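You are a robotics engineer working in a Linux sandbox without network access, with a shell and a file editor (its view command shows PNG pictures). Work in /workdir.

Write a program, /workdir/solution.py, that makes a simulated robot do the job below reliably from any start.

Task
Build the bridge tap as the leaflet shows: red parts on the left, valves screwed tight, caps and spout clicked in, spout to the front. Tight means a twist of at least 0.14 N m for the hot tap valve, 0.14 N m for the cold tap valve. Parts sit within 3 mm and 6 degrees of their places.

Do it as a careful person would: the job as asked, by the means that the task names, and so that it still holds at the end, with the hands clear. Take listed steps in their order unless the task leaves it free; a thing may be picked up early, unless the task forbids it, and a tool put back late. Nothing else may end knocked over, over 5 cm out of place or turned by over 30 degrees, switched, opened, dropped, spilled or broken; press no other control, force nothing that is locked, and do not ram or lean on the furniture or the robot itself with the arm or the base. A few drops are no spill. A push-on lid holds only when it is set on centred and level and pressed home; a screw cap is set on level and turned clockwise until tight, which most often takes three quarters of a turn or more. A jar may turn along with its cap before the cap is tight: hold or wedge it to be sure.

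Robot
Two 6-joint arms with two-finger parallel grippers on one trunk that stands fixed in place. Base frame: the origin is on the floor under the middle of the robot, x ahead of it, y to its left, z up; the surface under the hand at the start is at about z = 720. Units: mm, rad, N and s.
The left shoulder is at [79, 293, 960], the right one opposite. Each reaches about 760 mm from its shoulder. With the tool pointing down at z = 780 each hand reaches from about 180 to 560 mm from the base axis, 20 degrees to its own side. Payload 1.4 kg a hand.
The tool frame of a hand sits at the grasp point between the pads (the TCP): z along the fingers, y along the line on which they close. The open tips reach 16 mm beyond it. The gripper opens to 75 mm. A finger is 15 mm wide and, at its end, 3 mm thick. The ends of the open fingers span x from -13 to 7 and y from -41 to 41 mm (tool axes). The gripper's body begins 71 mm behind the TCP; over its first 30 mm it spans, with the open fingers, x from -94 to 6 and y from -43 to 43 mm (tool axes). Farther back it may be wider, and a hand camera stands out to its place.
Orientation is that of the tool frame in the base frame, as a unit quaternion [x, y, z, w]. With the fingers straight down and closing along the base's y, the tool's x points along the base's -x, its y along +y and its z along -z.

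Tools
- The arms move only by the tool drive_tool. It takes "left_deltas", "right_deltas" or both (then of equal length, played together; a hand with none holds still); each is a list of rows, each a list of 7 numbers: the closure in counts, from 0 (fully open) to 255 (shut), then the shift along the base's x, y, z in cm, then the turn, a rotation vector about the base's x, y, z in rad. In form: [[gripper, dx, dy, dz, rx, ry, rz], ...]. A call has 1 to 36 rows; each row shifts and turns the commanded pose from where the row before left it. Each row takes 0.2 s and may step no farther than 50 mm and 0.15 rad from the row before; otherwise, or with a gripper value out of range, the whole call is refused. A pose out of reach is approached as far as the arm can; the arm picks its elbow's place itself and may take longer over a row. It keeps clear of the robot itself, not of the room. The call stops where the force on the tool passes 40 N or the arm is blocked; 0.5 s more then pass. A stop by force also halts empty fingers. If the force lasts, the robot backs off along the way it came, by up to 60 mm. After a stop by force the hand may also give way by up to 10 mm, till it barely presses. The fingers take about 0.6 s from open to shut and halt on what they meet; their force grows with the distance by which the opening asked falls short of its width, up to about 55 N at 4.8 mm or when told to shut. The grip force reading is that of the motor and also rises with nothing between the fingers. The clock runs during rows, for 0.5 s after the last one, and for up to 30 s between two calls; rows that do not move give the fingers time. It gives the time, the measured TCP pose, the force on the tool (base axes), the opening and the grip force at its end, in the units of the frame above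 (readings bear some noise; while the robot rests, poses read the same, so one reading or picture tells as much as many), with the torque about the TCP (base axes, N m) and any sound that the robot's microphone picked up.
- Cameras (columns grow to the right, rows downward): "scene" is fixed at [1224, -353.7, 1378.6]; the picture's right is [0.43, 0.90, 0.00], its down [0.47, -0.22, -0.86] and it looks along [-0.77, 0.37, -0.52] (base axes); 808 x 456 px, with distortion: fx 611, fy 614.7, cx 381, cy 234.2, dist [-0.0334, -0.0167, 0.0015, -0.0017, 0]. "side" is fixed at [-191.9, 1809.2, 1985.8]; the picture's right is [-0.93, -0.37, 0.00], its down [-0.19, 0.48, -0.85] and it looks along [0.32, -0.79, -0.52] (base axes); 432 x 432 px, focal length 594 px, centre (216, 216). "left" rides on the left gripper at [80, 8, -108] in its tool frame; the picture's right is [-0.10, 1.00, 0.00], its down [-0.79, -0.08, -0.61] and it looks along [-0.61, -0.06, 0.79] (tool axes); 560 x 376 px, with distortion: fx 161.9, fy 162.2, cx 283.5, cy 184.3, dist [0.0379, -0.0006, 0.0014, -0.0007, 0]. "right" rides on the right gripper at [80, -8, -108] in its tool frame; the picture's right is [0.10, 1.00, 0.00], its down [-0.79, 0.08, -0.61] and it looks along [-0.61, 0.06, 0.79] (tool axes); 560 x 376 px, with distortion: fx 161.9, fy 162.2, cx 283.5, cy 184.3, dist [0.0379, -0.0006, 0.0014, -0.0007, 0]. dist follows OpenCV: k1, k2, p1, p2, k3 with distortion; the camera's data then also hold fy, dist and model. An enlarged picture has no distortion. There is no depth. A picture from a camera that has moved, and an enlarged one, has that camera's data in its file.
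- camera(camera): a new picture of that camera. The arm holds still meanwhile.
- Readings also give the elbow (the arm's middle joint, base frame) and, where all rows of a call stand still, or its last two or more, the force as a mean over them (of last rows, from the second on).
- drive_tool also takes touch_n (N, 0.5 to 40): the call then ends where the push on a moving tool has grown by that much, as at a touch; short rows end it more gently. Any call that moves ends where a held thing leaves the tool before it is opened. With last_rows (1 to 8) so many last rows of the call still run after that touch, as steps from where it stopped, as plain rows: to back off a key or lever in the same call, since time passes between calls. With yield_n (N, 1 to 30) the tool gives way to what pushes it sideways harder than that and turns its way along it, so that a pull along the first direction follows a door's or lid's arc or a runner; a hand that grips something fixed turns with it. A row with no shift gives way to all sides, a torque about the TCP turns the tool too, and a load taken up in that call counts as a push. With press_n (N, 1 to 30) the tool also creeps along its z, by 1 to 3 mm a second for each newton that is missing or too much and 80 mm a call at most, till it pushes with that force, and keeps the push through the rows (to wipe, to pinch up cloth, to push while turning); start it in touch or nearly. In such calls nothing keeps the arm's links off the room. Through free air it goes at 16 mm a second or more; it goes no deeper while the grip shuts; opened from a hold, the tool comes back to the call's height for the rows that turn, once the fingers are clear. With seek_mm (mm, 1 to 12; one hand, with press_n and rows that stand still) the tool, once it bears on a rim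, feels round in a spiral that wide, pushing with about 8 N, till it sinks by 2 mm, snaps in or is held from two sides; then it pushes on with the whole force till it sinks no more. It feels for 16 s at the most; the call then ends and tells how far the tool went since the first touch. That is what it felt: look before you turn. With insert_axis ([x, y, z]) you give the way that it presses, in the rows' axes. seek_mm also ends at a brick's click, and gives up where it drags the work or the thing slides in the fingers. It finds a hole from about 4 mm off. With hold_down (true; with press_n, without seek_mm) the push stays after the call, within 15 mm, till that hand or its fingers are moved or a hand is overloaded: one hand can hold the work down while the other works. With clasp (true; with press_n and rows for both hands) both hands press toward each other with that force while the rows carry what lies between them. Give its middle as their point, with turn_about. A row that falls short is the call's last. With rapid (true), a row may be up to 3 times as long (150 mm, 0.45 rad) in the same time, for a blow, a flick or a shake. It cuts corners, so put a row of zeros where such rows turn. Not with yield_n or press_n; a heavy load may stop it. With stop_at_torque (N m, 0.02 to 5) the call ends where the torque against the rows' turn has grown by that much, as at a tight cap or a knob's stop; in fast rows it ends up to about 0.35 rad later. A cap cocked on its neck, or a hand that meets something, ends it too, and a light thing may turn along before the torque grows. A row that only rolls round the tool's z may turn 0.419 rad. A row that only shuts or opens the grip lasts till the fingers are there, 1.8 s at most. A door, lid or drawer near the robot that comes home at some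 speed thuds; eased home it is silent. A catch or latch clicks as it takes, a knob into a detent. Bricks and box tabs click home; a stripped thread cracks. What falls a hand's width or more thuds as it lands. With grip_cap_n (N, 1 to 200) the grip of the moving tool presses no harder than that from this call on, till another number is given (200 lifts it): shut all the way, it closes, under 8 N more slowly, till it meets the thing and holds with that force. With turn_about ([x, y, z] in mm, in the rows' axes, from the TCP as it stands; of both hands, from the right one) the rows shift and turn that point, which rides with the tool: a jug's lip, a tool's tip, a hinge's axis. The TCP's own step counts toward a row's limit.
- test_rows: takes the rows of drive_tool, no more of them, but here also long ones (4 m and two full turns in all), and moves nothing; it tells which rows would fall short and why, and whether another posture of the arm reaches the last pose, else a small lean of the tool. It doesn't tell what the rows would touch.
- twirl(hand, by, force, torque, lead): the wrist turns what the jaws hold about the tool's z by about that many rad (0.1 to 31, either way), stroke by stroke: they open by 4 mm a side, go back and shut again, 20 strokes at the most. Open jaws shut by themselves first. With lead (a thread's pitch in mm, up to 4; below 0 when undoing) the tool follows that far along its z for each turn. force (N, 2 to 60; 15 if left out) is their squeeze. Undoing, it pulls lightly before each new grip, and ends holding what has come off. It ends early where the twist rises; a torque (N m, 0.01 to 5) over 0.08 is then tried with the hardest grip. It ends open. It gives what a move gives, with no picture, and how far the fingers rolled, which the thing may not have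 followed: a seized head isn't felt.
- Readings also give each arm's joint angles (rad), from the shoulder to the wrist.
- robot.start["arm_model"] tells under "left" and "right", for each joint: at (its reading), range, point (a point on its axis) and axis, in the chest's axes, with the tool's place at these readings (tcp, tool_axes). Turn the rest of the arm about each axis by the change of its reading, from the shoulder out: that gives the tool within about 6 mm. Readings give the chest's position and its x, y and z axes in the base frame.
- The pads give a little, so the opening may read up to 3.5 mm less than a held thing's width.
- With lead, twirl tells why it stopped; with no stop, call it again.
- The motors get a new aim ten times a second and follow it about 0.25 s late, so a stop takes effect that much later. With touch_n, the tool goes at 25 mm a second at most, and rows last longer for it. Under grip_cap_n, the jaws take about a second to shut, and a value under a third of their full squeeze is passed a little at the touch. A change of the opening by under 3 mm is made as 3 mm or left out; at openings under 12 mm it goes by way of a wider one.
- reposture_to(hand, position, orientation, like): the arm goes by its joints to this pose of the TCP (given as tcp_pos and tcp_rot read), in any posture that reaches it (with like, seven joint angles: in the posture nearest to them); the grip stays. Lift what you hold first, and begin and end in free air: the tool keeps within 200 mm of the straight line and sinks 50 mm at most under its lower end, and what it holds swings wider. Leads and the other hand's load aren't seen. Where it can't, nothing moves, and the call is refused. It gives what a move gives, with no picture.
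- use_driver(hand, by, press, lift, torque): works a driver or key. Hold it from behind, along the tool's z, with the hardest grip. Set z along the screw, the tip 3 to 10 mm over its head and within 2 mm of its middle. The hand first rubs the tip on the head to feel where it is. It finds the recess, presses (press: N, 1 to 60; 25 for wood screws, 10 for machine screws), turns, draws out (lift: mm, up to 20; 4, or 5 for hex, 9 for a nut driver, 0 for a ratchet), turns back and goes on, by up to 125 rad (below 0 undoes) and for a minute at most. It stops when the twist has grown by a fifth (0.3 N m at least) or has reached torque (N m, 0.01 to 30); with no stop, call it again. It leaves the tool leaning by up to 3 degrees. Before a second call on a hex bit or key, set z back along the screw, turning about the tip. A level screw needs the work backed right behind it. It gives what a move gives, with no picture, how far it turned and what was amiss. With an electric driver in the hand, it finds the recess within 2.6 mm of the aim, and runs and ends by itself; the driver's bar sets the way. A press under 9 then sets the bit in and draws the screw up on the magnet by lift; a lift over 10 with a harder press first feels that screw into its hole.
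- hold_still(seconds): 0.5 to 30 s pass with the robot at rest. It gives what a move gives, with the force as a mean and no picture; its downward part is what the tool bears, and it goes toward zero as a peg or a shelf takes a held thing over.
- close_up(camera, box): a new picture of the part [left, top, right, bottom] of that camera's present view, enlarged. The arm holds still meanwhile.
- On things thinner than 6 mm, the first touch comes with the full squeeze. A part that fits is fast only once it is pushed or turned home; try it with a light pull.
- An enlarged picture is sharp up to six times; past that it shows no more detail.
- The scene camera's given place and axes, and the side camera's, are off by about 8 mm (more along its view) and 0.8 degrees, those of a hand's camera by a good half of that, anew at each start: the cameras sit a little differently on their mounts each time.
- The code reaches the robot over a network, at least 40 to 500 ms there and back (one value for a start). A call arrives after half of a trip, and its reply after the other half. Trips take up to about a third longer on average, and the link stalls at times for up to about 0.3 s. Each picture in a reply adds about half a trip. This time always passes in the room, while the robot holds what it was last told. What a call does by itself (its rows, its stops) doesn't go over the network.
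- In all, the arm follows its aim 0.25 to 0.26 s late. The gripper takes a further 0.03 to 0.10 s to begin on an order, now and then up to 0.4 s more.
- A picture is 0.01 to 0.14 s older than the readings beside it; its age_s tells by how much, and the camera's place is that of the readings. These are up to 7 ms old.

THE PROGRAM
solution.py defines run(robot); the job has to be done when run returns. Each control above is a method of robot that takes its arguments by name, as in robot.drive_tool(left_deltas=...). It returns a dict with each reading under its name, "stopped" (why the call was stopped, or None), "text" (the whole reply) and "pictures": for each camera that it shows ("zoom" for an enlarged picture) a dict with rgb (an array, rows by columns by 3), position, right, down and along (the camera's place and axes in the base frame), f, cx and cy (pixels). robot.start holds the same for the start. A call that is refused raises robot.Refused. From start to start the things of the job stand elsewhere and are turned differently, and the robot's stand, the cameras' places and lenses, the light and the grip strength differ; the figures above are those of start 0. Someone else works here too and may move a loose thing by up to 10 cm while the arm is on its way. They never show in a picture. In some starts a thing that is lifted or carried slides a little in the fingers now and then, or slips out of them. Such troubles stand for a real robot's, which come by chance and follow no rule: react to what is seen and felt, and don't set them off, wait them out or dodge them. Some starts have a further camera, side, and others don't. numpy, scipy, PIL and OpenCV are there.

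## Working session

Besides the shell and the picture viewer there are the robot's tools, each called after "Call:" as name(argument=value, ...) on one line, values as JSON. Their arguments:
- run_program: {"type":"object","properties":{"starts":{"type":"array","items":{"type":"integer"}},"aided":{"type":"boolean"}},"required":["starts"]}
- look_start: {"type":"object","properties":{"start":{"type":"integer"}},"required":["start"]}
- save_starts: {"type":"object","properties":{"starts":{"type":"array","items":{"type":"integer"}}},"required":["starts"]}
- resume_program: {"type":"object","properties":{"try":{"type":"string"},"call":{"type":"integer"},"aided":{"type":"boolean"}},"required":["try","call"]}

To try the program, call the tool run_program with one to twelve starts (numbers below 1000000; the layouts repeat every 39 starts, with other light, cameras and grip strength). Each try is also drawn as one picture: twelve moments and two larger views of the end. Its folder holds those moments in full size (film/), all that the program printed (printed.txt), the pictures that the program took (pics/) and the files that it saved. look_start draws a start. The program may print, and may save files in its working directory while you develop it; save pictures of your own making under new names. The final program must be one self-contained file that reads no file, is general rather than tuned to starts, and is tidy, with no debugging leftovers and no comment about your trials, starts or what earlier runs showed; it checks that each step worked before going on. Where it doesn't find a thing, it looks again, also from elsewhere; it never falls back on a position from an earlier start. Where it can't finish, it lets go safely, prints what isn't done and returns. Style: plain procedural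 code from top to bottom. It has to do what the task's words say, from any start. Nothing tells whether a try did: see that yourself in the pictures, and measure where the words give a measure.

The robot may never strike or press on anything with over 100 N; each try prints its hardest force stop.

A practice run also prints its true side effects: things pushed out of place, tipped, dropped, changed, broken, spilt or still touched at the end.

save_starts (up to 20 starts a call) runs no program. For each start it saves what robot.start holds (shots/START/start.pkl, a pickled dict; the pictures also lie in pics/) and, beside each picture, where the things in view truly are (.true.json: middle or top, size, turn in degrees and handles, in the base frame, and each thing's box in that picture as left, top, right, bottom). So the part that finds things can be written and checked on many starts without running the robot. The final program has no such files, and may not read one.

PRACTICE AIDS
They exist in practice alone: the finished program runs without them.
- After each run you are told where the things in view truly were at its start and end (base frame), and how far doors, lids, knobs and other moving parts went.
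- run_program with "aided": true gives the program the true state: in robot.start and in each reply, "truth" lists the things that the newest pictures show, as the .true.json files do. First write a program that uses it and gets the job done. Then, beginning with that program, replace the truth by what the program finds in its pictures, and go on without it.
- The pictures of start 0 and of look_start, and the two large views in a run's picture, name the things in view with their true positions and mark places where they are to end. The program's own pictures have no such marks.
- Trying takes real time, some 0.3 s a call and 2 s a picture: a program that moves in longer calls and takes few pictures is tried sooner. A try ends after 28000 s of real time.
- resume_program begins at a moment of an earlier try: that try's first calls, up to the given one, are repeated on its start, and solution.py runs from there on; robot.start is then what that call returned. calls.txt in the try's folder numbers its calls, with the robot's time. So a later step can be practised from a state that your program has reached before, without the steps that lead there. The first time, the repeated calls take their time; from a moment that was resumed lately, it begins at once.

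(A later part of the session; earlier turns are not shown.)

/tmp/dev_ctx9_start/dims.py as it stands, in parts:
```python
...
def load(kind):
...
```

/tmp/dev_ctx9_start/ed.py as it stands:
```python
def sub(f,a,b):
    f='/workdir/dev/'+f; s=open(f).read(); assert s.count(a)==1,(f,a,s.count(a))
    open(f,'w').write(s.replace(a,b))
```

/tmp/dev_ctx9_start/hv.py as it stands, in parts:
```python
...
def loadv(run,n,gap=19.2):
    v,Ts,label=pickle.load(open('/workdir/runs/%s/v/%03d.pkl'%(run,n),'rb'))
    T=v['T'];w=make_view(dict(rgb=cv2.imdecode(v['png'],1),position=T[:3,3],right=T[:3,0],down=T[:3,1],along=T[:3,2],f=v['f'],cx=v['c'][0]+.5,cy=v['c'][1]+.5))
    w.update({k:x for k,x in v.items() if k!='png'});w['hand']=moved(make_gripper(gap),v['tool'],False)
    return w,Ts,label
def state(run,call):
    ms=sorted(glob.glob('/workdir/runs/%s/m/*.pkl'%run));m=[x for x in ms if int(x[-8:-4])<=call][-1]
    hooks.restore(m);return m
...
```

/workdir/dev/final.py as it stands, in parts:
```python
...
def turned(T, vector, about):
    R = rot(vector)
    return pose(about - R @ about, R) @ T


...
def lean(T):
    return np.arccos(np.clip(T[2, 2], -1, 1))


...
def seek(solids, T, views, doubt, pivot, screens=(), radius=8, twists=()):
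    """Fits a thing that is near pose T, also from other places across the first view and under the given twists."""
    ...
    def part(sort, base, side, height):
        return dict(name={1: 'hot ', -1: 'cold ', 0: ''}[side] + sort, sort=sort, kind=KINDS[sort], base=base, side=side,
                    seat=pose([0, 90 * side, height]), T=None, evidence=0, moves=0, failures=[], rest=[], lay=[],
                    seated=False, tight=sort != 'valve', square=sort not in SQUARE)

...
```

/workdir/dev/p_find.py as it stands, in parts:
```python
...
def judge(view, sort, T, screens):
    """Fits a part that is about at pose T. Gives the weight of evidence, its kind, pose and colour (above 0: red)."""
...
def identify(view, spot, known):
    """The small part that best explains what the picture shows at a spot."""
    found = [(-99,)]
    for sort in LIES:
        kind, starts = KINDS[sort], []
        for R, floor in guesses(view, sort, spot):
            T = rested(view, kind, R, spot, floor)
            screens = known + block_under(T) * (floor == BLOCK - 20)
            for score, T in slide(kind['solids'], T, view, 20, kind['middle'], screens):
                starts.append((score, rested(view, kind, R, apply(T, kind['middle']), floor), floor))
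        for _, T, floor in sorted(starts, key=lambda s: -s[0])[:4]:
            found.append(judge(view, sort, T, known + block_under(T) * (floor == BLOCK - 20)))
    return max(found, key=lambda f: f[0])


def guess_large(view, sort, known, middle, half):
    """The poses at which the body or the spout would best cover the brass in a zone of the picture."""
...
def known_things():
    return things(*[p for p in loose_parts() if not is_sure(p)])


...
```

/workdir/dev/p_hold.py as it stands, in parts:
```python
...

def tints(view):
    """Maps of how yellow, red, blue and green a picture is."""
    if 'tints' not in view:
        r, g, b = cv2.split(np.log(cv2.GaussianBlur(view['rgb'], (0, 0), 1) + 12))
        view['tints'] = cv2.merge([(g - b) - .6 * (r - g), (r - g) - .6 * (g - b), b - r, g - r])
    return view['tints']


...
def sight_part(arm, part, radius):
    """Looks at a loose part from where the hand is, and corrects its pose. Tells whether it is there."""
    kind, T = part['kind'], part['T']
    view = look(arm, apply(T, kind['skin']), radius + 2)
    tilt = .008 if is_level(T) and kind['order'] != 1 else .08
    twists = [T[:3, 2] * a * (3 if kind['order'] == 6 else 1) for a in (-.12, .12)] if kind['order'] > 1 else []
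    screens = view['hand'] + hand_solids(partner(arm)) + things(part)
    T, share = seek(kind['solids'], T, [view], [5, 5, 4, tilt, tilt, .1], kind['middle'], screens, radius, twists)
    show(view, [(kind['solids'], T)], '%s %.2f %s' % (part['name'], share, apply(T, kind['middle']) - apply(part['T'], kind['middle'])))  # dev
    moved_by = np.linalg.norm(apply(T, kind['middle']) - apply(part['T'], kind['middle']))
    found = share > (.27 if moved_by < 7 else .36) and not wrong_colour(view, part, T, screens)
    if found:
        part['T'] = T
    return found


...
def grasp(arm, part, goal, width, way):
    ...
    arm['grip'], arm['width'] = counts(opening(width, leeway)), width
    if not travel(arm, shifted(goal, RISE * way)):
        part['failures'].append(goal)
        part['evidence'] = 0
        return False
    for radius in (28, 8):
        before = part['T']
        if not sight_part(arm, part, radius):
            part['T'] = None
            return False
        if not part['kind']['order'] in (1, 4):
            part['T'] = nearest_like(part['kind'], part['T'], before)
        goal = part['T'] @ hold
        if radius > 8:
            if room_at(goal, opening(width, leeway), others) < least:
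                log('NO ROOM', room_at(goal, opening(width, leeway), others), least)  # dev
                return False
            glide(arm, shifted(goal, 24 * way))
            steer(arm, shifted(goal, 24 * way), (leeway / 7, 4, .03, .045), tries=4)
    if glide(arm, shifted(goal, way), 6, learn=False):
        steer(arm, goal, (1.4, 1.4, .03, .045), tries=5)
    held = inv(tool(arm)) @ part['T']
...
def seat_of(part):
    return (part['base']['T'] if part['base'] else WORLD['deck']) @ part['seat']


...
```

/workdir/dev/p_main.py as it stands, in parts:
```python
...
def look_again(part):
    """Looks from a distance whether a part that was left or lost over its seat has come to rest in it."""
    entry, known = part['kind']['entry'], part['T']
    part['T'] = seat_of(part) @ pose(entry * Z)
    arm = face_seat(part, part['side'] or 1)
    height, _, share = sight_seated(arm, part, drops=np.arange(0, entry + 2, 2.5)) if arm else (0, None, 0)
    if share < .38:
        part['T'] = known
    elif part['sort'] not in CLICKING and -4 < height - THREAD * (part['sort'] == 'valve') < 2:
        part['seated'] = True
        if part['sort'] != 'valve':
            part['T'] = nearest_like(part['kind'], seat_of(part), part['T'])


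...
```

```bash
cd /workdir/dev; cat p_parts.py p_fit.py p_math.py; cat /tmp/a6.py /tmp/a8.py; cat hv.py
```

```text
from p_solid import *

# ---------------------------------------------------------------- the kit, each part upright on its own origin

TABLE, BOARD = -48, -30  # heights under the deck's top
BOARD_MIDDLE, BOARD_HALF = np.array([-20, 0]), np.array([165, 400])
PAD = np.array([0, 0, 9.])  # the point between the finger pads that grips


def make_deck():
    solids = [box(-54.3, 54.3, -139.3, 139.3, -29.3, -.4)]
    for y in (-90, 90):
        solids.append(lathe([(9.9, 0, 1), (9.9, 30.5, 0), (7, 34, 1), (5.4, 34, 1), (5.4, 10, 0), (0, 10, 0)], (0, y, 0)))
        solids.append(lathe([(6.4, -1, 0), (6.4, .1, 1), (0, .1, 0)], (-42, y, 0)))
    return solids


def make_body():
    pillar = [(10.9, 20, 0), (10.9, 0, 1), (16.7, 0, 1), (16.7, 4, 1), (15, 7.3, 0), (15, 25.4, 0), (17.5, 32, 0),
              (17.5, 48.4, 0), (16, 55, 0), (16, 56, 1), (16, 63, 1), (18, 65.7, 1), (18, 70, 1), (10.2, 70, 1),
              (10.2, 50, 0), (0, 50, 0)]
    boss = [(0, 26, 0), (12.5, 26, 0), (15.75, 32.2, 0), (15.75, 73.7, 0), (17.4, 75, 1), (17.4, 78, 1), (12.6, 78, 1),
            (12.6, 50, 0), (0, 50, 0)]
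    return [lathe([(9.65, -75, 0), (9.65, 75, 0)], (0, 0, 40.2), Y), lathe(boss), lathe(pillar, 90 * Y), lathe(pillar, -90 * Y)]


def make_valve():
    nut = [(13.34 * np.cos(a), 13.34 * np.sin(a), z) for a in np.arange(6) * np.pi / 3 for z in (0, 12)]
    return [hull(nut), lathe([(0, -20, 0), (8.5, -20, 1), (9.7, -18.5, 0), (9.7, 0, 0)]),
            lathe([(10.4, 12, 0), (10.4, 12.5, 1), (7.7, 12.5, 1), (7.7, 19.9, 1), (4.1, 19.9, 1), (4.1, 46.1, 0),
                   (3, 48, 1), (0, 48, 0)])]


def make_handle():
    spoke = [(3.9, 11.35, 0), (3.2, 20, 0)] + [(5.53 * np.cos(a), 25.63 + 5.53 * np.sin(a), 0) for a in (-.5, 0, .5, 1, 1.57)]
    hub = lathe([(4.6, 0, 1), (11.35, 0, 1), (11.35, 13.8, 1), (10.05, 16.1, 1), (4.6, 16.1, 1), (4.6, 0, 1)])
    return [hub] + [lathe(spoke, 8.2 * Z, way) for way in (X, Y, -X, -Y)]


def make_spout():
    seals = [(9.8, z, 1) for z in (6.45, 7.2, 13.45, 14.2)]
    stem = [(0, 0, 0), (9.3, 0, 1), (9.8, 2.9, 0), *seals, (9.8, 23.5, 1), (14, 23.5, 1), (14, 29.7, 0), (11, 37.7, 1),
            (9.7, 37.7, 1), (9.7, 143.5, 0)]
    outlet = [(0, 110.9, 0), (11.25, 110.9, 1), (11.25, 126.1, 1), (9.7, 128.4, 0), (9.7, 143.5, 0)]
    bend = [np.array([60 * np.cos(a) - 60, 0, 143.5 + 60 * np.sin(a)]) for a in np.linspace(0, np.pi, 13)]
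    return [lathe(stem), lathe(outlet, -120 * X)] + [lathe([(9.7, 0, 0), (9.7, np.linalg.norm(b - a), 0)], a, b - a)
                                                     for a, b in zip(bend, bend[1:])]


def make_kind(solids, weight, order, entry, clear, catch, grips):
    """weight: in N. order: into how many like positions the part turns (0: round). entry, clear: at what height over
    its seat it first bears, and is free to move aside. catch: how far off it still enters. grips: the width, the
    pads' height (or the frame of what they take), the range of the tool's lean in degrees and, if only some will do,
    the sides from which it may come."""
    count = order if order in (1, 4) else 24
    turns = [spin(a) for a in np.arange(count) * 2 * np.pi / count]
    sides = np.arange(24) * np.pi / 12 if order == 1 else [np.pi / 4]
    holds = [((at if np.ndim(at) else pose(at * Z)) @ tool_pose(0 * Z, side, np.radians(degrees)) @ pose(-PAD), width)
             for width, at, first, last, *only in grips for degrees in np.arange(first, last + 1, 7.5)
             for side in only or sides]
    points = skin(solids, 9)
    return dict(solids=solids, weight=weight, order=order, entry=entry, clear=clear, catch=catch, skin=points,
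                paint=skin(solids, 4), tip=points[:, 2].min() * Z, middle=(points.min(0) + points.max(0)) / 2,
                centre=points.mean(0), turns=np.array(turns), holds=np.array([h[0] for h in holds]),
                widths=np.array([h[1] for h in holds]))


FLANGE = [(10.8, 0, 1), (26.7, 0, 1), (26.7, 7.75, 1), (21.7, 10, 0), (15.8, 11.9, 0), (10.8, 11.9, 1), (10.8, 0, 1)]
SHROUD = [(13.9, 0, 1), (18.1, 0, 1), (18.1, 12.2, 0), (16.6, 16.6, 0), (11.9, 23.6, 1), (8.2, 23.6, 1), (8.2, 14, 1),
          (13.9, 14, 1), (13.9, 0, 1)]
CAP = [(0, 0, 0), (10.3, 0, 1), (11, .85, 1), (11, 9.75, 1), (9.3, 10.95, 0), (8.85, 10.96, 1), (5.5, 12.4, 0), (0, 13.15, 0)]
BUSH = [(10.2, 0, 1), (11, 0, 1), (12.6, 1.5, 0), (12.6, 26, 1), (16, 26, 1), (16, 35, 1), (10.2, 35, 1), (10.2, 0, 1)]
NECK = pose([-60, 0, 203.5], rot(Y * np.pi / 2))
BOSS_ENDS = [(56.5, pose([-4 * way, 0, 51], rot(Y * way * np.pi / 2)), -37.5, 37.5, np.pi / 2, -np.pi / 2) for way in (1, -1)]

KINDS = dict(
    flange=make_kind([lathe(FLANGE)], .5, 0, 34, 34, 3.5, [(54, 11.3, -45, 67.5), (54, 1, 112.5, 225)]),
    body=make_kind(make_body(), 5.7, 1, 22, 22, 3, [(35, 63, -112.5, 112.5)] + BOSS_ENDS),
    valve=make_kind(make_valve(), .7, 6, 20, 20, 1.7, [(8.2, 33, -120, 120), (19.4, -10, 75, 285)]),
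    shroud=make_kind([lathe(SHROUD)], .3, 0, 12, 48, 1.4,
                     [(37, 11.8, -45, 67.5), (37, 6, 75, 105), (37, 3, 112.5, 225), (37, 6, 232.5, 307.5)]),
    handle=make_kind(make_handle(), .4, 4, 24, 24, 1.6, [(22.6, 16, -45, 67.5)]),
    cap=make_kind([lathe(CAP)], .1, 0, 6.2, 8, 1.4,
                  [(22, 12, -45, 67.5), (22, 5.5, 75, 105), (22, 1.5, 112.5, 225), (22, 5.5, 232.5, 307.5)]),
    bush=make_kind([lathe(BUSH)], .3, 0, 26, 26, 1.6, [(32, 37, -45, 67.5), (25.2, 10, 75, 307.5)]),
    spout=make_kind(make_spout(), 2.5, 1, 23.5, 23.5, 1.3,
                    [(19.4, 76, 52.5, 112.5), (19.4, 92, 45, 75), (19.4, 120, 52.5, 127.5), (19.4, NECK, 30, 150),
                     (19.4, NECK, 210, 330)]))
DECK = make_deck()


def make_fingers(gap):
    solids = []
    for side in (1, -1):
        tip = [(6.1, 0, 16), (6.1, 2.8, 16), (6.5, 0, 15.6), (6.5, 2.8, 15.6), (-5.7, 0, 16), (-5.7, 2.8, 16)]
        knee = [(6.5, .7, -11.1), (6.5, 7.6, -11.1), (-29, .7, -11.1), (-29, 4.6, -11.1)]
        root = [(6.5, 2.3, -40), (6.5, 19.7, -40), (-53.7, 2.8, -40), (-53.7, 13.7, -40)]
        for corners in (tip + knee, knee + root):
            s = hull((np.array(corners) + Y * gap / 2) * [1, side, 1], lined=False)
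            outer = (s['start'][:, 2] != s['end'][:, 2]) | (s['start'][:, 2] > 10)
            solids.append(dict(s, start=s['start'][outer], end=s['end'][outer], faces=s['faces'][outer]))
    return solids


def make_gripper(gap):
    solids = make_fingers(gap) + [box(-94, 6, -43, 43, -90, -71, False),
                                  lathe([(0, -195, 0), (30, -195, 0), (30, -90, 0), (0, -90, 0)], -44 * X, seen=False)]
    for side in (1, -1):
        corners = [(x, side * (gap / 2 + y), z) for y in (2, 25) for x, z in ((6.5, -40), (-54, -40), (6.5, -71), (-94, -71))]
        solids.append(hull(corners, False))
    return solids


def make_feelers():
    """Points over the hand: place in the tool's frame, share of the opening that shifts it, room that it needs."""
    rows = []
    for side in (1, -1):
        for z, thick, room in ((15.6, 2.8, 1), (8, 4.2, 1.5), (0, 5.6, 2.5), (-11, 7.6, 3), (-25, 13.5, 4), (-40, 20, 5),
                               (-55, 25, 6), (-71, 25, 6)):
            far = -5.7 - .857 * (16 - z) if z > -50 else -94 + 1.2 * (z + 71)
            for x in np.linspace(6.2, far, 2 + int((6 - far) / 30)):
                rows += [(x, side * y, z, side / 2, room) for y in (0, thick)]
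    rows += [(x, y, z, 0, 6) for x in (6, -44, -94) for y in (-43, -14, 14, 43) for z in (-71, -90)]
    rows += [(-44, 0, z, 0, 38) for z in (-120, -160, -195)] + [(x, 0, -120, 0, 12) for x in (5, 30, 55)]
    rows += [(88 - .61 * a + .79 * b, y, -118 + .79 * a + .61 * b, 0, 4)
             for a in (-12, 12) for b in (-12, 12) for y in (-20, -7, 7, 20)]
    return np.array(rows, float)


FEELERS = make_feelers()
from p_solid import *

# ---------------------------------------------------------------- fitting outlines to pictures

def make_view(picture):
    """A picture without distortion, with its camera pose and its maps of colour edges."""
    axes = np.array([picture['right'], picture['down'], picture['along']], float).T
    u, _, v = np.linalg.svd(axes)
    rgb = np.asarray(picture['rgb'], np.float32)
    tone = np.sqrt(cv2.GaussianBlur(rgb, (0, 0), .9) + 8) * 16
    r, g, b = cv2.split(tone)
    layers = cv2.merge([(r + g + b) * .25, (r + g) * .6 - b * 1.2, (r - g) * 1.1])
    dx, dy = cv2.Sobel(layers, -1, 1, 0, scale=.125), cv2.Sobel(layers, -1, 0, 1, scale=.125)
    xx, yy, xy = (dx * dx).sum(2), (dy * dy).sum(2), (dx * dy).sum(2)
    faint = max(1.0, 5 * float(np.percentile(xx + yy, 30)))
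    return dict(T=pose(picture['position'], u @ v), f=float(picture['f']), rgb=rgb,
                c=np.array([picture['cx'], picture['cy']], float) - .5,
                edges=cv2.merge([xx - yy, 2 * xy, xx + yy]) / faint)


def sample(image, uv):
    flat = np.ascontiguousarray(uv.reshape(len(uv), -1, 2), np.float32)
    return cv2.remap(image, flat, None, cv2.INTER_LINEAR).reshape(uv.shape[:-1] + image.shape[2:])


def across(view, T, points, tangents):
    """Pixels of outline points, and the picture's directions across the outline there."""
    uv = project(view, apply(T, points))[0]
    d = project(view, apply(T, points + .1 * tangents))[0] - uv
    d /= np.linalg.norm(d, axis=1)[:, None] + 1e-9
    return uv, np.c_[-d[:, 1], d[:, 0]]


def edges_near(view, uv, normal, reach):
    """Offsets and weights of the like-directed edges on a short line across each outline point."""
    steps = np.arange(-reach - 1, reach + 2)
    e = sample(view['edges'], uv[:, None] + normal[:, None] * steps[:, None])
    aligned = e[..., 0] * (normal[:, :1] ** 2 - normal[:, 1:] ** 2) + e[..., 1] * 2 * normal[:, :1] * normal[:, 1:]
    size = np.sqrt(np.maximum(aligned + e[..., 2], 0) / 2)
    a, b, c = size[:, :-2], size[:, 1:-1], size[:, 2:]
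    peak = (b >= a) & (b > c)
    weight = np.clip(aligned / (e[..., 2] + 2), 0, 1)[:, 1:-1] ** 3 * peak
    return steps[1:-1] + .5 * (a - c) / np.where(peak, a - 2 * b + c, -1) * peak, weight


def pixel_rates(view, T, points, normal, pivot):
    """How fast outline points cross the picture as the thing shifts, and turns about the pivot."""
    world = apply(T, points)
    c = apply(inv(view['T']), world)
    g = np.c_[normal, -(normal * c[:, :2]).sum(1) / c[:, 2]] * (view['f'] / c[:, 2:]) @ view['T'][:3, :3].T
    return np.c_[g, np.cross(world - pivot, g)]


def fit(solids, T, views, doubt, pivot=None, screens=(), reach=8, prior=None):
    """Moves a thing from pose T till its outline lies on the edges of the views. doubt is the spread of the prior
    pose (three shifts, three turns about the pivot). Gives the pose, the share of outline found and the spread left."""
    prior = T if prior is None else prior
    local = np.zeros(3) if pivot is None else pivot
    stiffness = np.diag(1 / np.square(doubt))
    share, info = 0.0, stiffness
    for width in [w for w in (reach, reach / 2) if w > 3] + [3, 2]:
        pivot, rates, offsets, weights = apply(T, local), [], [], []
        for view in views:
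            points, tangents = outline(solids, T, view, screens)
            if len(points) > 8:
                uv, normal = across(view, T, points, tangents)
                offset, weight = edges_near(view, uv, normal, int(1.5 * width) + 1)
                rates.append(pixel_rates(view, T, points, normal, pivot))
                offsets.append(offset)
                weights.append(weight)
        if not rates:
            return T, 0.0, np.array(doubt, float)
        rates, offsets, weights = map(np.concatenate, (rates, offsets, weights))
        off = np.r_[pivot - apply(prior, local), rotvec(T[:3, :3] @ prior[:3, :3].T)]
        step = np.zeros(6)
        for sigma in width * np.array([.6, .5, .42, .36, .3, .3]):
            miss = offsets - (rates @ step)[:, None]
            belief = weights * np.exp(-.5 * (miss / sigma) ** 2)
            total = belief.sum(1)
            trust = total / (total + .15) / (3 * sigma ** 2)
            info = rates.T @ (rates * trust[:, None]) + stiffness
            pull = rates.T @ (trust * (belief * miss).sum(1) / (total + 1e-9)) - stiffness @ (off + step)
            step += np.linalg.solve(info, pull)
        share = float((weights * np.exp(-.5 * (offsets - (rates @ step)[:, None]) ** 2)).max(1).mean())
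        T = shifted(turned(T, step[3:], pivot), step[:3])
    return T, share, np.sqrt(np.diag(np.linalg.inv(info)))


def coarse_map(view, blur):
    if ('coarse', blur) not in view:
        e = view['edges']
        soft = e[..., :2] / (e[..., 2:] + 6 + cv2.GaussianBlur(e[..., 2], (0, 0), 2.5)[..., None])
        view['coarse', blur] = cv2.GaussianBlur(soft, (0, 0), blur * .7)
    return view['coarse', blur]


def slide(solids, T, view, radius, pivot, screens=(), blur=2, keep=1):
    """The best places for a thing when it is slid across the view by up to radius (mm): (score, pose) each."""
    points, tangents = outline(solids, T, view, screens)
    if len(points) < 12:
        return []
    some = np.linspace(0, len(points) - 1, min(len(points), 220)).astype(int)
    uv, n = across(view, T, points[some], tangents[some])
    scale = view['f'] / project(view, apply(T, pivot))[1]
    half = int(radius * scale / blur) + 1
    edge = half * blur
    field = coarse_map(view, blur)
    padded = cv2.copyMakeBorder(field, edge, edge + 1, edge, edge + 1, cv2.BORDER_CONSTANT)
    score = np.zeros((2 * half + 1, 2 * half + 1, 2), np.float32)
    wanted = np.c_[n[:, 0] ** 2 - n[:, 1] ** 2, 2 * n[:, 0] * n[:, 1]].astype(np.float32)
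    for (u, v), w in zip(np.round(uv).astype(int), wanted):
        score += padded[v:v + 2 * edge + 1:blur, u:u + 2 * edge + 1:blur] * w
    score = score.sum(2) / len(uv)
    v, u = np.nonzero(score >= cv2.dilate(score, np.ones((5, 5), np.uint8)))
    best = np.argsort(-score[v, u])[:keep]
    return [(float(score[v[k], u[k]]), shifted(T, view['T'][:3, :2] @ [u[k] - half, v[k] - half] * blur / scale))
            for k in best]
import itertools
import re

import numpy as np
import cv2
from scipy.optimize import least_squares
from scipy.spatial import ConvexHull
from scipy.spatial.transform import Rotation

X, Y, Z = np.eye(3)


# ---------------------------------------------------------------- poses (4 x 4, mm)

def unit(v):
    return np.asarray(v, float) / (np.linalg.norm(v) + 1e-12)


def rot(vector):
    return cv2.Rodrigues(np.array(vector, float))[0]


def rotvec(R):
    return Rotation.from_matrix(R).as_rotvec()


def pose(p=(0, 0, 0), R=None):
    T = np.eye(4)
    T[:3, 3] = p
    if R is not None:
        T[:3, :3] = R
    return T


def inv(T):
    return pose(-T[:3, :3].T @ T[:3, 3], T[:3, :3].T)


def apply(T, points):
    points = np.asarray(points, float)
    if T.ndim == 3:
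        return points @ T[:, :3, :3].transpose(0, 2, 1) + (T[:, :3, 3] if points.ndim == 1 else T[:, None, :3, 3])
    return points @ T[:3, :3].T + T[:3, 3]


def shifted(T, by):
    return pose(by) @ T


def turned(T, vector, about):
    R = rot(vector)
    return pose(about - R @ about, R) @ T


def swing(a, b):
    """The smallest rotation vector that takes direction a to direction b."""
    a, b = unit(a), unit(b)
    c = np.cross(a, b)
    if np.linalg.norm(c) < 1e-9:
        return np.zeros(3) if a @ b > 0 else np.pi * unit(np.cross(a, Y if abs(a[0]) > .9 else X))
    return unit(c) * np.arctan2(np.linalg.norm(c), a @ b)


def wrap(angle, period=2 * np.pi):
    return (angle + period / 2) % period - period / 2


def heading(v):
    return np.arctan2(v[1], v[0])


def lean(T):
    return np.arccos(np.clip(T[2, 2], -1, 1))


def spin(angle):
    return pose(R=rot(Z * angle))


def between(A, B, share):
    return pose(A[:3, 3] + share * (B - A)[:3, 3], rot(share * rotvec(B[:3, :3] @ A[:3, :3].T)) @ A[:3, :3])


def tool_pose(p, azimuth, pitch):
    """The tool at p, leaning from straight down by pitch toward the azimuth."""
    return pose(p, rot(Z * azimuth) @ rot(-Y * pitch) @ np.diag([-1., 1, -1]))
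from hooks import log, show, mark, trace  # dev
from hv import *
import re,glob,sys,multiprocessing as mp
hooks.S['quiet']=True
def one(run):
    out=[]
    L=open('/workdir/runs/%s/log.txt'%run).read().split('\n')
    for l in L:
        m=re.match(r'\[(\d+) \d+\] #(\d+) ((?:hot |cold )?(flange|cap|bush|shroud|handle)) (\S+) \[',l)
        if not m: continue
        try: state(run,int(m.group(1)))
        except Exception as e: return out
        v,Ts,label=loadv(run,int(m.group(2)),0)
        part=P(m.group(3));kind=part['kind'];T=Ts[0]
        v['hand']=moved(make_gripper(min(75,kind['widths'][0]+17)),v['tool'],False)
        scr=v['hand']+things(part)
        tilt=.008 if is_level(T) else .08
        a=fit(kind['solids'],T,[v],[5,5,4,tilt,tilt,.1],kind['middle'],scr,4)[1]
        F=T@turned(np.eye(4),np.pi*X,kind['middle'])
        T2,b=seek(kind['solids'],F,[v],[5,5,4,tilt,tilt,.1],kind['middle'],scr,8)
        out.append((m.group(4),run,int(m.group(2)),round(float(np.degrees(lean(T)))),float(m.group(5)),round(a,2),round(b,2),round(float(np.linalg.norm(apply(T2,kind['middle'])-apply(T,kind['middle']))),1)))
    return out
runs=[r.split('/')[-1] for r in sorted(glob.glob('/workdir/runs/04[12]_start*')+glob.glob('/workdir/runs/037_start*'))]
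with mp.Pool(4) as p: R=[x for o in p.map(one,runs) for x in o]
pickle.dump(R,open('/tmp/flip.pkl','wb'))
for sort in('flange','cap','bush','shroud','handle'):
    r=[x for x in R if x[0]==sort];d=np.array([x[5]-x[6] for x in r])
    print(sort,len(r),np.percentile(d,[0,2,5,25,50,75]).round(2))
    for x in r:
        if x[5]-x[6]<.03 and sort!='handle': print('   ',x)
from hv import *
run='042_start8'
v,Ts,label=loadv(run,90,75);state(run,100)
for p in WORLD['parts']:
    if p['name']=='hot flange':p['T']=None
known=v['hand']+known_things()
spot=np.array([414,115,WORLD['deck'][2,3]+BOARD+3])
sort='flange';kind, starts = KINDS[sort], []
for R, floor in guesses(v, sort, spot):
    T = rested(v, kind, R, spot, floor)
    for score, T in slide(kind['solids'], T, v, 20, kind['middle'], known):
        starts.append((score, rested(v, kind, R, apply(T, kind['middle']), floor), floor))
for s,T,f in sorted(starts,key=lambda s:-s[0]):
    j=judge(v,sort,T,known);print(round(s,3),np.degrees(lean(T)).round(),f,apply(T,kind['middle']).round(),'->',round(j[0]),apply(j[2],kind['middle']).round())
print(kind['middle'],kind['centre'])
for z in (5.95,3.9):
    j=judge(v,sort,Ts[0]@turned(np.eye(4),np.pi*X,z*Z),known);print(round(j[0]),apply(j[2],kind['middle']).round())
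dbg.sheet([dbg.draw(v,[(kind['solids'],Ts[0])],known,2,gap=6),dbg.draw(v,[(kind['solids'],j[2])],known,2,gap=6)],2,'/tmp/m.png')
import sys;sys.path.insert(0,'/workdir/dev')
import hooks,pickle,glob,dbg
from p_main import *
def loadv(run,n,gap=19.2):
    v,Ts,label=pickle.load(open('/workdir/runs/%s/v/%03d.pkl'%(run,n),'rb'))
    T=v['T'];w=make_view(dict(rgb=cv2.imdecode(v['png'],1),position=T[:3,3],right=T[:3,0],down=T[:3,1],along=T[:3,2],f=v['f'],cx=v['c'][0]+.5,cy=v['c'][1]+.5))
    w.update({k:x for k,x in v.items() if k!='png'});w['hand']=moved(make_gripper(gap),v['tool'],False)
    return w,Ts,label
def state(run,call):
    ms=sorted(glob.glob('/workdir/runs/%s/m/*.pkl'%run));m=[x for x in ms if int(x[-8:-4])<=call][-1]
    hooks.restore(m);return m
def P(name): return [p for p in WORLD['parts'] if p['name']==name][0]
```

```bash
cd /workdir/dev; cat p_see.py p_start.py; cat ed.py; cat /tmp/chk.py; python3 /tmp/a6.py 2>&1 | tail -1 >/dev/null; python3 - <<'E'
import pickle,numpy as np
R=pickle.load(open('/tmp/flip.pkl','rb'))
for sort in('flange','cap','bush','shroud','handle'):
    r=[x for x in R if x[0]==sort];d=np.array([x[5]-x[6] for x in r])
    print(sort,len(r),np.percentile(d,[0,2,5,25,50,75]).round(2))
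    for x in r:
        if x[5]-x[6]<.03 and sort!='handle': print('   ',x)
E
```

```text
from p_arm import *
from p_parts import *

# ---------------------------------------------------------------- where the hands truly are

POSTURE = np.array([0, .3, 0, -1, 0, 0])
ARM_DOUBT = np.r_[np.full(6, .03), np.full(6, .006), 6, 6, 6, .012, .012, .012, 2, 2, 2]


def set_up_cameras(robot):
    for hand, arm in ARMS.items():
        picture = robot.start['pictures'][hand]
        arm['optics'] = {key: picture[key] for key in ('f', 'fy', 'cx', 'cy', 'dist')}
        arm['size'] = np.array(picture['rgb'].shape[1::-1], float)
        arm['mount'] = inv(forward(arm, arm['q'])[0]) @ make_view(picture)['T']
        arm.update(lens=arm['mount'], errors=np.zeros(21), sightings={}, part=None)


def lens_on_wrist(arm, errors):
    return arm['mount'] @ pose(errors[12:15], rot(errors[15:18]))


def camera_pose(arm, q, errors):
    """errors: the joints' offsets and scales, the camera's shift and turn on its mount, the shift of the arm's foot."""
    T = forward(arm, q + errors[:6] + errors[6:12] * (q - POSTURE))[0]
    return shifted(T, errors[18:]) @ lens_on_wrist(arm, errors)


def tool(arm, q=None):
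    return camera_pose(arm, arm['q'] if q is None else q, arm['errors']) @ inv(arm['lens'])


def joints(arm, T):
    """The joint readings at which the tool truly has the pose (or poses) T."""
    e = arm['errors']
    q = inverse(arm, pose(-e[18:]) @ T @ (arm['lens'] @ inv(lens_on_wrist(arm, e))))
    return (q - e[:6] + e[6:12] * POSTURE) / (1 + e[6:12])


def calibrate():
    """Finds the errors of both arms, and the level deck's place, that best explain all sightings of the deck."""
    def deck(x):
        return pose(x[42:45], rot(Z * x[45]))

    def misses(x):
        found = []
        for arm, errors in zip(ARMS.values(), x[:42].reshape(2, 21)):
            found.append(errors / ARM_DOUBT)
            for q, seen in arm['sightings'].items():
                D = inv(deck(x)) @ camera_pose(arm, np.array(q), errors) @ seen
                found.append(np.r_[D[:3, 3] / .7, rotvec(D[:3, :3]) / .003])
        return np.concatenate(found)

    x = np.r_[ARMS['left']['errors'], ARMS['right']['errors'], WORLD['deck'][:3, 3], heading(WORLD['deck'][:3, 0])]
    scale = np.r_[ARM_DOUBT, ARM_DOUBT, 5, 5, 5, .01]
    for loss in ('linear', 'cauchy'):
        x = least_squares(misses, x, x_scale=scale, loss=loss, f_scale=2.5, max_nfev=6).x
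    ARMS['left']['errors'], ARMS['right']['errors'], WORLD['deck'] = x[:21], x[21:42], deck(x)
    log('calibrated', [len(a['sightings']) for a in ARMS.values()], 'rms', np.sqrt(np.mean(misses(x) ** 2)), 'deck', x[42:])  # dev


# ---------------------------------------------------------------- pictures

def pixels(arm, camera, points):
    c = apply(inv(camera), points)
    o = arm['optics']
    x = c[..., :2] / np.maximum(c[..., 2:], 20)
    r2 = np.minimum((x * x).sum(-1, keepdims=True), 6)
    return x * (1 + o['dist'][0] * r2 + o['dist'][1] * r2 * r2) * [o['f'], o['fy']] + [o['cx'], o['cy']]


def look(arm, points, margin=8):
    """An enlarged picture from the hand's camera that takes in these points, and margin (mm) round them."""
    camera = camera_pose(arm, arm['q'], arm['errors'])
    uv = np.clip(pixels(arm, camera, points), 0, arm['size'])
    extra = margin * arm['optics']['f'] / np.linalg.norm(np.mean(points, 0) - camera[:3, 3])
    size = arm['size'] * np.clip(((np.ptp(uv, axis=0) + 2 * extra) / arm['size']).max(), .17, 1)
    corner = np.clip((uv.min(0) + uv.max(0) - size) / 2, 0, arm['size'] - size)
    reply = WORLD['robot'].close_up(camera=arm['hand'], box=[int(v) for v in np.r_[corner, corner + size]])
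    view = make_view(listen(reply)['pictures']['zoom'])
    view.update(T=camera, q=arm['q'], tool=tool(arm), hand=moved(make_gripper(arm['gap']), tool(arm), False))
    return view


def seek(solids, T, views, doubt, pivot, screens=(), radius=8, twists=()):
    """Fits a thing that is near pose T, also from other places across the first view and under the given twists."""
    starts = [T]
    for twist in [np.zeros(3), *twists]:
        found = slide(solids, turned(T, twist, apply(T, pivot)), views[0], radius, pivot, screens, 3, 1 if len(twists) else 2)
        starts += [S for _, S in found]
    fits = [fit(solids, S, views, doubt, pivot, screens, 10) for S in starts]
    best = max(range(len(fits)), key=lambda k: fits[k][1] + .02 * (k == 0))
    return fits[best][:2]


def sight_fingers(arm):
    """Finds how the camera truly sits behind the open fingers."""
    fingers = make_fingers(arm['gap'])
    view = look(arm, apply(tool(arm), [(6, -46, 16), (6, 46, 16), (-15, -46, -15), (-15, 46, -15)]), 6)
    view['T'] = arm['mount']
    nearer = [shifted(np.eye(4), arm['mount'][:3, 2] * d) for d in (-8, 0, 8)]
    T, share = max((seek(fingers, S, [view], [8, 8, 8, .006, .002, .006], PAD, radius=18) for S in nearer), key=lambda f: f[1])
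    show(view, [(fingers, T)], 'fingers %.2f %s' % (share, T[:3, 3].round(1)))  # dev
    if share > arm.get('lens_share', .4):
        arm['lens'], arm['lens_share'] = inv(T) @ arm['mount'], share
    return share > .62


def fit_deck(view, starts, radius):
    """The deck's best pose in a picture, sought round each of the starts, and how well it fits there (0 to 1)."""
    found = [(score, S) for T in starts for score, S in slide(DECK, T, view, radius, np.zeros(3), view['hand'], 3)
             if len(outline(DECK, S, view, view['hand'])[0]) > 100]
    fits = [(starts[0], 0)]
    for _, T in sorted(found, key=lambda f: -f[0])[:14]:
        for reach in (14, 8):
            T, share, _ = fit(DECK, T, [view], [30, 30, 30, .06, .06, .06], None, view['hand'], reach)
        details = fit(DECK[1:], T, [view], [.01] * 3 + [1e-5] * 3, None, view['hand'] + moved(DECK[:1], T), 2)[1]
        fits.append((T, (share + details) / 2))
    return max(fits, key=lambda f: f[1])


def sight_deck(arm, view, radius):
    """Enters a picture of the bare deck as a sighting for the calibration, or betters it if it is one already.
    radius: how far (mm) the deck may be from where it is thought to be."""
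    D = view['T'] @ inv(camera_pose(arm, view['q'], arm['errors'])) @ WORLD['deck']
    starts = [shifted(turned(D, turn * radius / 900, D[:3, 3]), view['T'][:3, 2] * farther * radius / 3)
              for turn in np.array(list(itertools.product((0, -1, 1), repeat=3))) for farther in (0, -1, 1)]
    T, share = fit_deck(view, starts, radius)
    show(view, [(DECK, T)], 'deck %.2f %s' % (share, (T - D)[:3, 3].round(1)))  # dev
    if share > view.get('share', .42):
        view['share'] = share
        arm['sightings'][tuple(view['q'])] = inv(view['T']) @ T
from p_stage import *

# ---------------------------------------------------------------- the first looks

DECK_CORNERS = np.array([(x, y, z) for x in (-55, 55) for y in (-140, 140) for z in (-30, 20)])


def list_parts():
    """The parts in the leaflet's order, each with its seat on the deck or on the body."""
    def part(sort, base, side, height):
        return dict(name={1: 'hot ', -1: 'cold ', 0: ''}[side] + sort, sort=sort, kind=KINDS[sort], base=base, side=side,
                    seat=pose([0, 90 * side, height]), T=None, evidence=0, moves=0, failures=[], rest=[], lay=[],
                    seated=False, tight=sort != 'valve', square=sort not in SQUARE)

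    body = part('body', None, 0, 12)
    parts = [part('flange', None, 1, 0), part('flange', None, -1, 0), body]
    for sort, height in (('valve', 70), ('shroud', 70), ('handle', 94), ('cap', 111)):
        parts += [part(sort, body, 1, height), part(sort, body, -1, height)]
    return parts + [part('bush', body, 0, 52), part('spout', body, 0, 63.5)]


def find_deck():
    """Looks for the deck from one place after another."""
    for hand, y, pitch in (('left', 60, .45), ('left', 170, .55), ('right', -60, .45), ('right', -170, .55)):
        arm = take_turn(hand)
        travel(arm, tool_pose([350, y, 1000], -y / 600, pitch))
        view = look(arm, np.array([(x, y, 720 - TABLE) for x in (470, 760) for y in (-280, 300)]), 0)
        T, share = fit_deck(view, [turned(pose([x, y, 720 - TABLE]), view['T'][:3, 2] * twist, view['T'][:3, 3])
                                   for x in (530, 610, 690) for y in range(-160, 161, 80)
                                   for twist in (-.07, -.025, .025, .07)], 45)
        show(view, [(DECK, T)] if share else [], 'first %.2f' % share)  # dev
        if share > .48:
            WORLD['deck'] = pose(T[:3, 3], rot(Z * heading(T[:3, 0])))
            arm['sightings'][tuple(view['q'])] = inv(view['T']) @ T
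            calibrate()
            return True
    return False


def deck_viewpoints(arm, count):
    """Tool poses, as unlike in their joints as can be, from which the whole deck shows under the fingers."""
    D, side = WORLD['deck'], np.sign(arm['hub'][1])
    corners = apply(D, DECK_CORNERS[1::2] * [1, 1, 0])
    found = []
    for x, y, z, turn, pitch, roll in itertools.product((-230, -150, -70, 0), (-40, 60, 150, 240), (150, 220),
                                                        (-.4, 0, .4), (0, .35, .7), (-.35, .35)):
        p = apply(D, [x, side * y, z])
        T = tool_pose(p, (heading(D[:3, 3] - p + 100 * X) + heading(p - arm['hub'])) / 2 + turn, pitch) @ spin(roll)
        q, uv = joints(arm, T), pixels(arm, T @ arm['lens'], corners) / arm['size']
        if comfort(q) > -4 and (uv > .05).all() and (uv < [.95, .5]).all() and np.ptp(uv[:, 0]) > .2:
            found.append((q * [3, 2, 2, 1.5, 1, 1], T))
    if not found:
        return []
    spots = np.array([q for q, _ in found])
    chosen = [np.linalg.norm(spots - spots.mean(0), axis=1).argmin()]
    while len(chosen) < count:
        chosen.append(np.linalg.norm(spots[:, None] - spots[chosen], axis=2).min(1).argmax())
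    for k in range(1, count):
        chosen[k:] = sorted(chosen[k:], key=lambda i: np.linalg.norm(spots[i] - spots[chosen[k - 1]]))
    return [found[k][1] for k in chosen]


def learn_arm(arm):
    """Calibrates an arm and its camera on the deck. Tells whether enough pictures agree."""
    views = []
    for count in (7, 11):
        for goal in deck_viewpoints(arm, count):
            travel(arm, goal)
            radius = 25 if len(arm['sightings']) > 2 else 45
            views.append(look(arm, apply(WORLD['deck'], DECK_CORNERS), radius))
            sight_deck(arm, views[-1], radius)
            calibrate()
        for view in views:
            sight_deck(arm, view, 12)
        calibrate()
        for q, seen in list(arm['sightings'].items()):
            miss = apply(camera_pose(arm, np.array(q), arm['errors']) @ seen, DECK_CORNERS) - apply(WORLD['deck'], DECK_CORNERS)
            log('miss', np.abs(miss).max())  # dev
            if np.abs(miss).max() > 6:
                del arm['sightings'][q]
        calibrate()
        if len(arm['sightings']) > 5:
            return True
    return False
def sub(f,a,b):
    f='/workdir/dev/'+f; s=open(f).read(); assert s.count(a)==1,(f,a,s.count(a))
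    open(f,'w').write(s.replace(a,b))
from hv import *
import re
for run in ('037_start0','037_start30'):
    L=open('runs/%s/log.txt'%run).read().split('\n')
    c=[int(l[1:].split()[0]) for l in L if 'MARK spout' in l]
    for x in c[:2]:
        state(run,x);plan=plan_move(P('spout'))
    c=[int(l[1:].split()[0]) for l in L if 'MARK lined spout' in l][0];state(run,c)
    n=[int(m.group(1)) for l in L for m in [re.search(r'^\[%d .*#(\d+) seat '%c,l)] if m][-1]
    v=loadv(run,n)[0];import p_hold;p_hold.look=lambda *a:v
    arm=[a for a in ARMS.values() if a['part']][0];sight_seat(arm,arm['part'],seat_of(arm['part']),2)
    p_hold.steer=p_hold.glide=lambda *a,**k:None
    print(line_up(arm,arm['part'],seat_of(arm['part']),1) is None)
flange 195 [-0.23 -0.15 -0.03  0.07  0.12  0.17]
    ('flange', '037_start21', 60, 0, 0.73, 0.75, 0.73, 4.0)
    ('flange', '037_start37', 66, 1, 0.69, 0.73, 0.72, 3.9)
    ('flange', '037_start37', 67, 0, 0.6, 0.61, 0.6, 4.2)
    ('flange', '037_start5', 69, 0, 0.04, 0.04, 0.04, 2.9)
    ('flange', '041_start26', 71, 0, 0.07, 0.07, 0.06, 4.4)
    ('flange', '041_start31', 66, 22, 0.64, 0.58, 0.62, 4.4)
    ('flange', '041_start31', 75, 0, 0.07, 0.07, 0.08, 4.0)
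    ('flange', '041_start37', 100, 1, 0.69, 0.73, 0.72, 3.9)
    ('flange', '042_start110', 71, 1, 0.73, 0.73, 0.71, 4.0)
    ('flange', '042_start113', 64, 0, 0.66, 0.66, 0.64, 4.1)
    ('flange', '042_start57', 70, 1, 0.63, 0.61, 0.72, 5.6)
    ('flange', '042_start8', 109, 179, 0.63, 0.64, 0.87, 4.2)
    ('flange', '042_start8', 110, 179, 0.64, 0.64, 0.87, 4.1)
    ('flange', '042_start8', 112, 83, 0.39, 0.37, 0.54, 4.2)
    ('flange', '042_start8', 113, 83, 0.39, 0.36, 0.57, 4.1)
    ('flange', '042_start8', 137, 0, 0.68, 0.68, 0.7, 4.1)
    ('flange', '042_start8', 138, 1, 0.68, 0.69, 0.71, 4.1)
    ('flange', '042_start8', 151, 0, 0.7, 0.7, 0.72, 4.2)
    ('flange', '042_start8', 152, 1, 0.7, 0.7, 0.73, 4.1)
    ('flange', '042_start8', 164, 0, 0.7, 0.7, 0.73, 4.1)
    ('flange', '042_start8', 165, 1, 0.67, 0.67, 0.71, 4.2)
    ('flange', '042_start8', 179, 0, 0.7, 0.71, 0.72, 4.1)
    ('flange', '042_start8', 180, 1, 0.7, 0.7, 0.72, 4.1)
    ('flange', '042_start8', 193, 0, 0.69, 0.69, 0.72, 4.1)
    ('flange', '042_start8', 194, 1, 0.7, 0.7, 0.7, 4.1)
    ('flange', '042_start8', 208, 0, 0.7, 0.71, 0.71, 4.1)
    ('flange', '042_start8', 209, 1, 0.7, 0.7, 0.71, 4.1)
    ('flange', '042_start8', 221, 0, 0.69, 0.7, 0.71, 4.2)
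    ('flange', '042_start8', 222, 1, 0.7, 0.7, 0.71, 4.1)
    ('flange', '042_start8', 234, 0, 0.7, 0.7, 0.71, 4.2)
    ('flange', '042_start8', 235, 0, 0.7, 0.7, 0.71, 4.1)
    ('flange', '042_start8', 247, 0, 0.67, 0.68, 0.71, 4.2)
    ('flange', '042_start8', 248, 1, 0.72, 0.72, 0.72, 4.1)
    ('flange', '042_start8', 260, 0, 0.71, 0.72, 0.74, 4.1)
    ('flange', '042_start8', 261, 1, 0.71, 0.71, 0.74, 4.1)
    ('flange', '042_start8', 273, 0, 0.68, 0.68, 0.69, 4.2)
    ('flange', '042_start8', 274, 1, 0.7, 0.7, 0.72, 4.2)
    ('flange', '042_start8', 294, 1, 0.63, 0.64, 0.79, 4.3)
cap 149 [-0.01  0.09  0.11  0.13  0.16  0.2 ]
    ('cap', '037_start18', 221, 0, 0.09, 0.05, 0.06, 1.9)
bush 70 [0.15 0.18 0.28 0.47 0.52 0.57]
shroud 161 [0.07 0.11 0.24 0.5  0.56 0.6 ]
handle 168 [-0.07 -0.    0.02  0.09  0.11  0.13]
```

```bash
cd /workdir/dev; cat > e_flip.py <<'E'
from ed import sub
sub('p_hold.py', '''def tints(view):''', '''def flipped(kind, T):
    return T @ turned(np.eye(4), np.pi * X, kind['middle'])


def tints(view):''')
sub('p_hold.py', '''    T, share = seek(kind['solids'], T, [view], [5, 5, 4, tilt, tilt, .1], kind['middle'], screens, radius, twists)
''', '''    doubt = [5, 5, 4, tilt, tilt, .1]
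    T, share = seek(kind['solids'], T, [view], doubt, kind['middle'], screens, radius, twists)
    if part['sort'] == 'flange' and T[2, 2] < -.5:
        upright, better = seek(kind['solids'], flipped(kind, T), [view], doubt, kind['middle'], screens)
        if better > share + .05:
            T, share = upright, better
''')
sub('p_hold.py', '''            part['T'] = None
            return False
        if not part['kind']['order'] in (1, 4):
''', '''            part['T'] = None
            return False
        if part['T'][:3, 2] @ before[:3, 2] < 0:
            return False
        if part['kind']['order'] not in (1, 4):
''')
sub('p_find.py', '''    return max(found, key=lambda f: f[0])


def guess_large''', '''    best = max(found, key=lambda f: f[0])
    if best[0] > 0 and KINDS[best[1]]['order'] == 0 and best[2][2, 2] < -.5:
        found.append(judge(view, best[1], flipped(KINDS[best[1]], best[2]), known))
    return max(found, key=lambda f: f[0])


def guess_large''')
sub('p_main.py', '''    """Looks from a distance whether a part that was left or lost over its seat has come to rest in it."""''',
'''    """Looks from a distance whether a part that was left or lost over its seat has come to rest in it. A flange that
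    seems to stand a little high is upside down."""''')
sub('p_main.py', '''        part['T'] = known
    elif part['sort'] not in''', '''        part['T'] = known
    elif part['sort'] == 'flange' and 3 < height < 6.5:
        part['T'] = flipped(part['kind'], seat_of(part))
    elif part['sort'] not in''')
E
python3 e_flip.py; rm e_flip.py
grep -n "seated" /workdir/runs/042_start8/log.txt | head -30
cat > /tmp/a9.py <<'E'
from hv import *
run='042_start8'
v,Ts,label=loadv(run,90,75);state(run,100)
for p in WORLD['parts']:
    if p['name']=='hot flange':p['T']=None
known=v['hand']+known_things()
spot=np.array([414,115,WORLD['deck'][2,3]+BOARD+3])
f=identify(v,spot,known);print(f[0],f[1],np.degrees(lean(f[2])),f[2][:3,3])
E
cd /workdir; ./py /tmp/a9.py; ./py /tmp/chk.py | tail -3
```

```text
232:[124 329] #108 seated 0.49 0.79 off [-1.1  0.1  0.6] h -0.1 yaw -30.3
300:[190 461] #135 seated 0.51 0.62 off [-0.3  0.2 -0.5] h 4.9 yaw 118.8
303:[192 464] #136 seated 0.67 0.62 off [ 3.5 -1.8 -2.6] h 5.4 yaw 0.0
337:[229 536] #149 seated 0.53 0.68 off [-0.6  1.  -0.2] h 5.2 yaw -1.7
340:[231 540] #150 seated 0.66 0.62 off [ 2.6 -0.6 -2.9] h 5.6 yaw -0.3
371:[268 614] #162 seated 0.52 0.67 off [0.3 1.4 0.7] h 5.2 yaw -0.5
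374:[270 618] #163 seated 0.65 0.62 off [ 2.  -0.5 -2. ] h 5.7 yaw -0.3
408:[307 698] #177 seated 0.48 0.68 off [0.3 1.4 0.8] h 5.2 yaw 0.1
411:[309 702] #178 seated 0.66 0.65 off [-0.7 -1.1 -0. ] h 6.0 yaw -0.6
445:[348 778] #191 seated 0.54 0.67 off [1.1 0.6 0.5] h 5.1 yaw -0.1
448:[350 782] #192 seated 0.66 0.61 off [ 2.3 -0.3 -2.4] h 5.7 yaw -0.3
485:[386 855] #206 seated 0.54 0.68 off [0.5 0.6 0.8] h 5.2 yaw -2.0
488:[388 859] #207 seated 0.65 0.61 off [ 2.1  0.2 -1.9] h 5.7 yaw -0.3
519:[421 927] #219 seated 0.55 0.66 off [1.2 0.2 0.7] h 5.2 yaw 0.0
522:[423 931] #220 seated 0.63 0.63 off [ 2.5 -0.7 -1.9] h 5.7 yaw -0.2
553:[456 998] #232 seated 0.53 0.69 off [0.9 1.3 0.7] h 5.2 yaw -0.6
556:[458 1003] #233 seated 0.64 0.66 off [-0.7 -0.1  0. ] h 6.1 yaw -0.8
587:[493 1073] #245 seated 0.53 0.67 off [0.5 1.9 0.5] h 5.3 yaw 0.3
590:[495 1078] #246 seated 0.63 0.64 off [ 2.3 -0.3 -2.1] h 5.8 yaw -0.2
621:[531 1149] #258 seated 0.54 0.67 off [0.7 2.1 0.5] h 5.3 yaw -0.6
624:[533 1154] #259 seated 0.63 0.60 off [ 1.3  0.5 -1.5] h 5.7 yaw -0.4
656:[567 1223] #271 seated 0.55 0.60 off [ 0.7  1.9 -0.1] h 5.3 yaw -0.6
659:[569 1228] #272 seated 0.66 0.61 off [ 2.5 -0.7 -2.1] h 5.5 yaw -0.2
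120.7328797038445 flange 0.1711530721495983 [424.5  134.31 738.95]
[659 0] #262 roll 0.51 by -1.2 yaw -17.7 next 0.51
[659 0] line up 17 off [0.44 2.26] 7.96 tilt [-1.15 -0.27 17.66]
True
```

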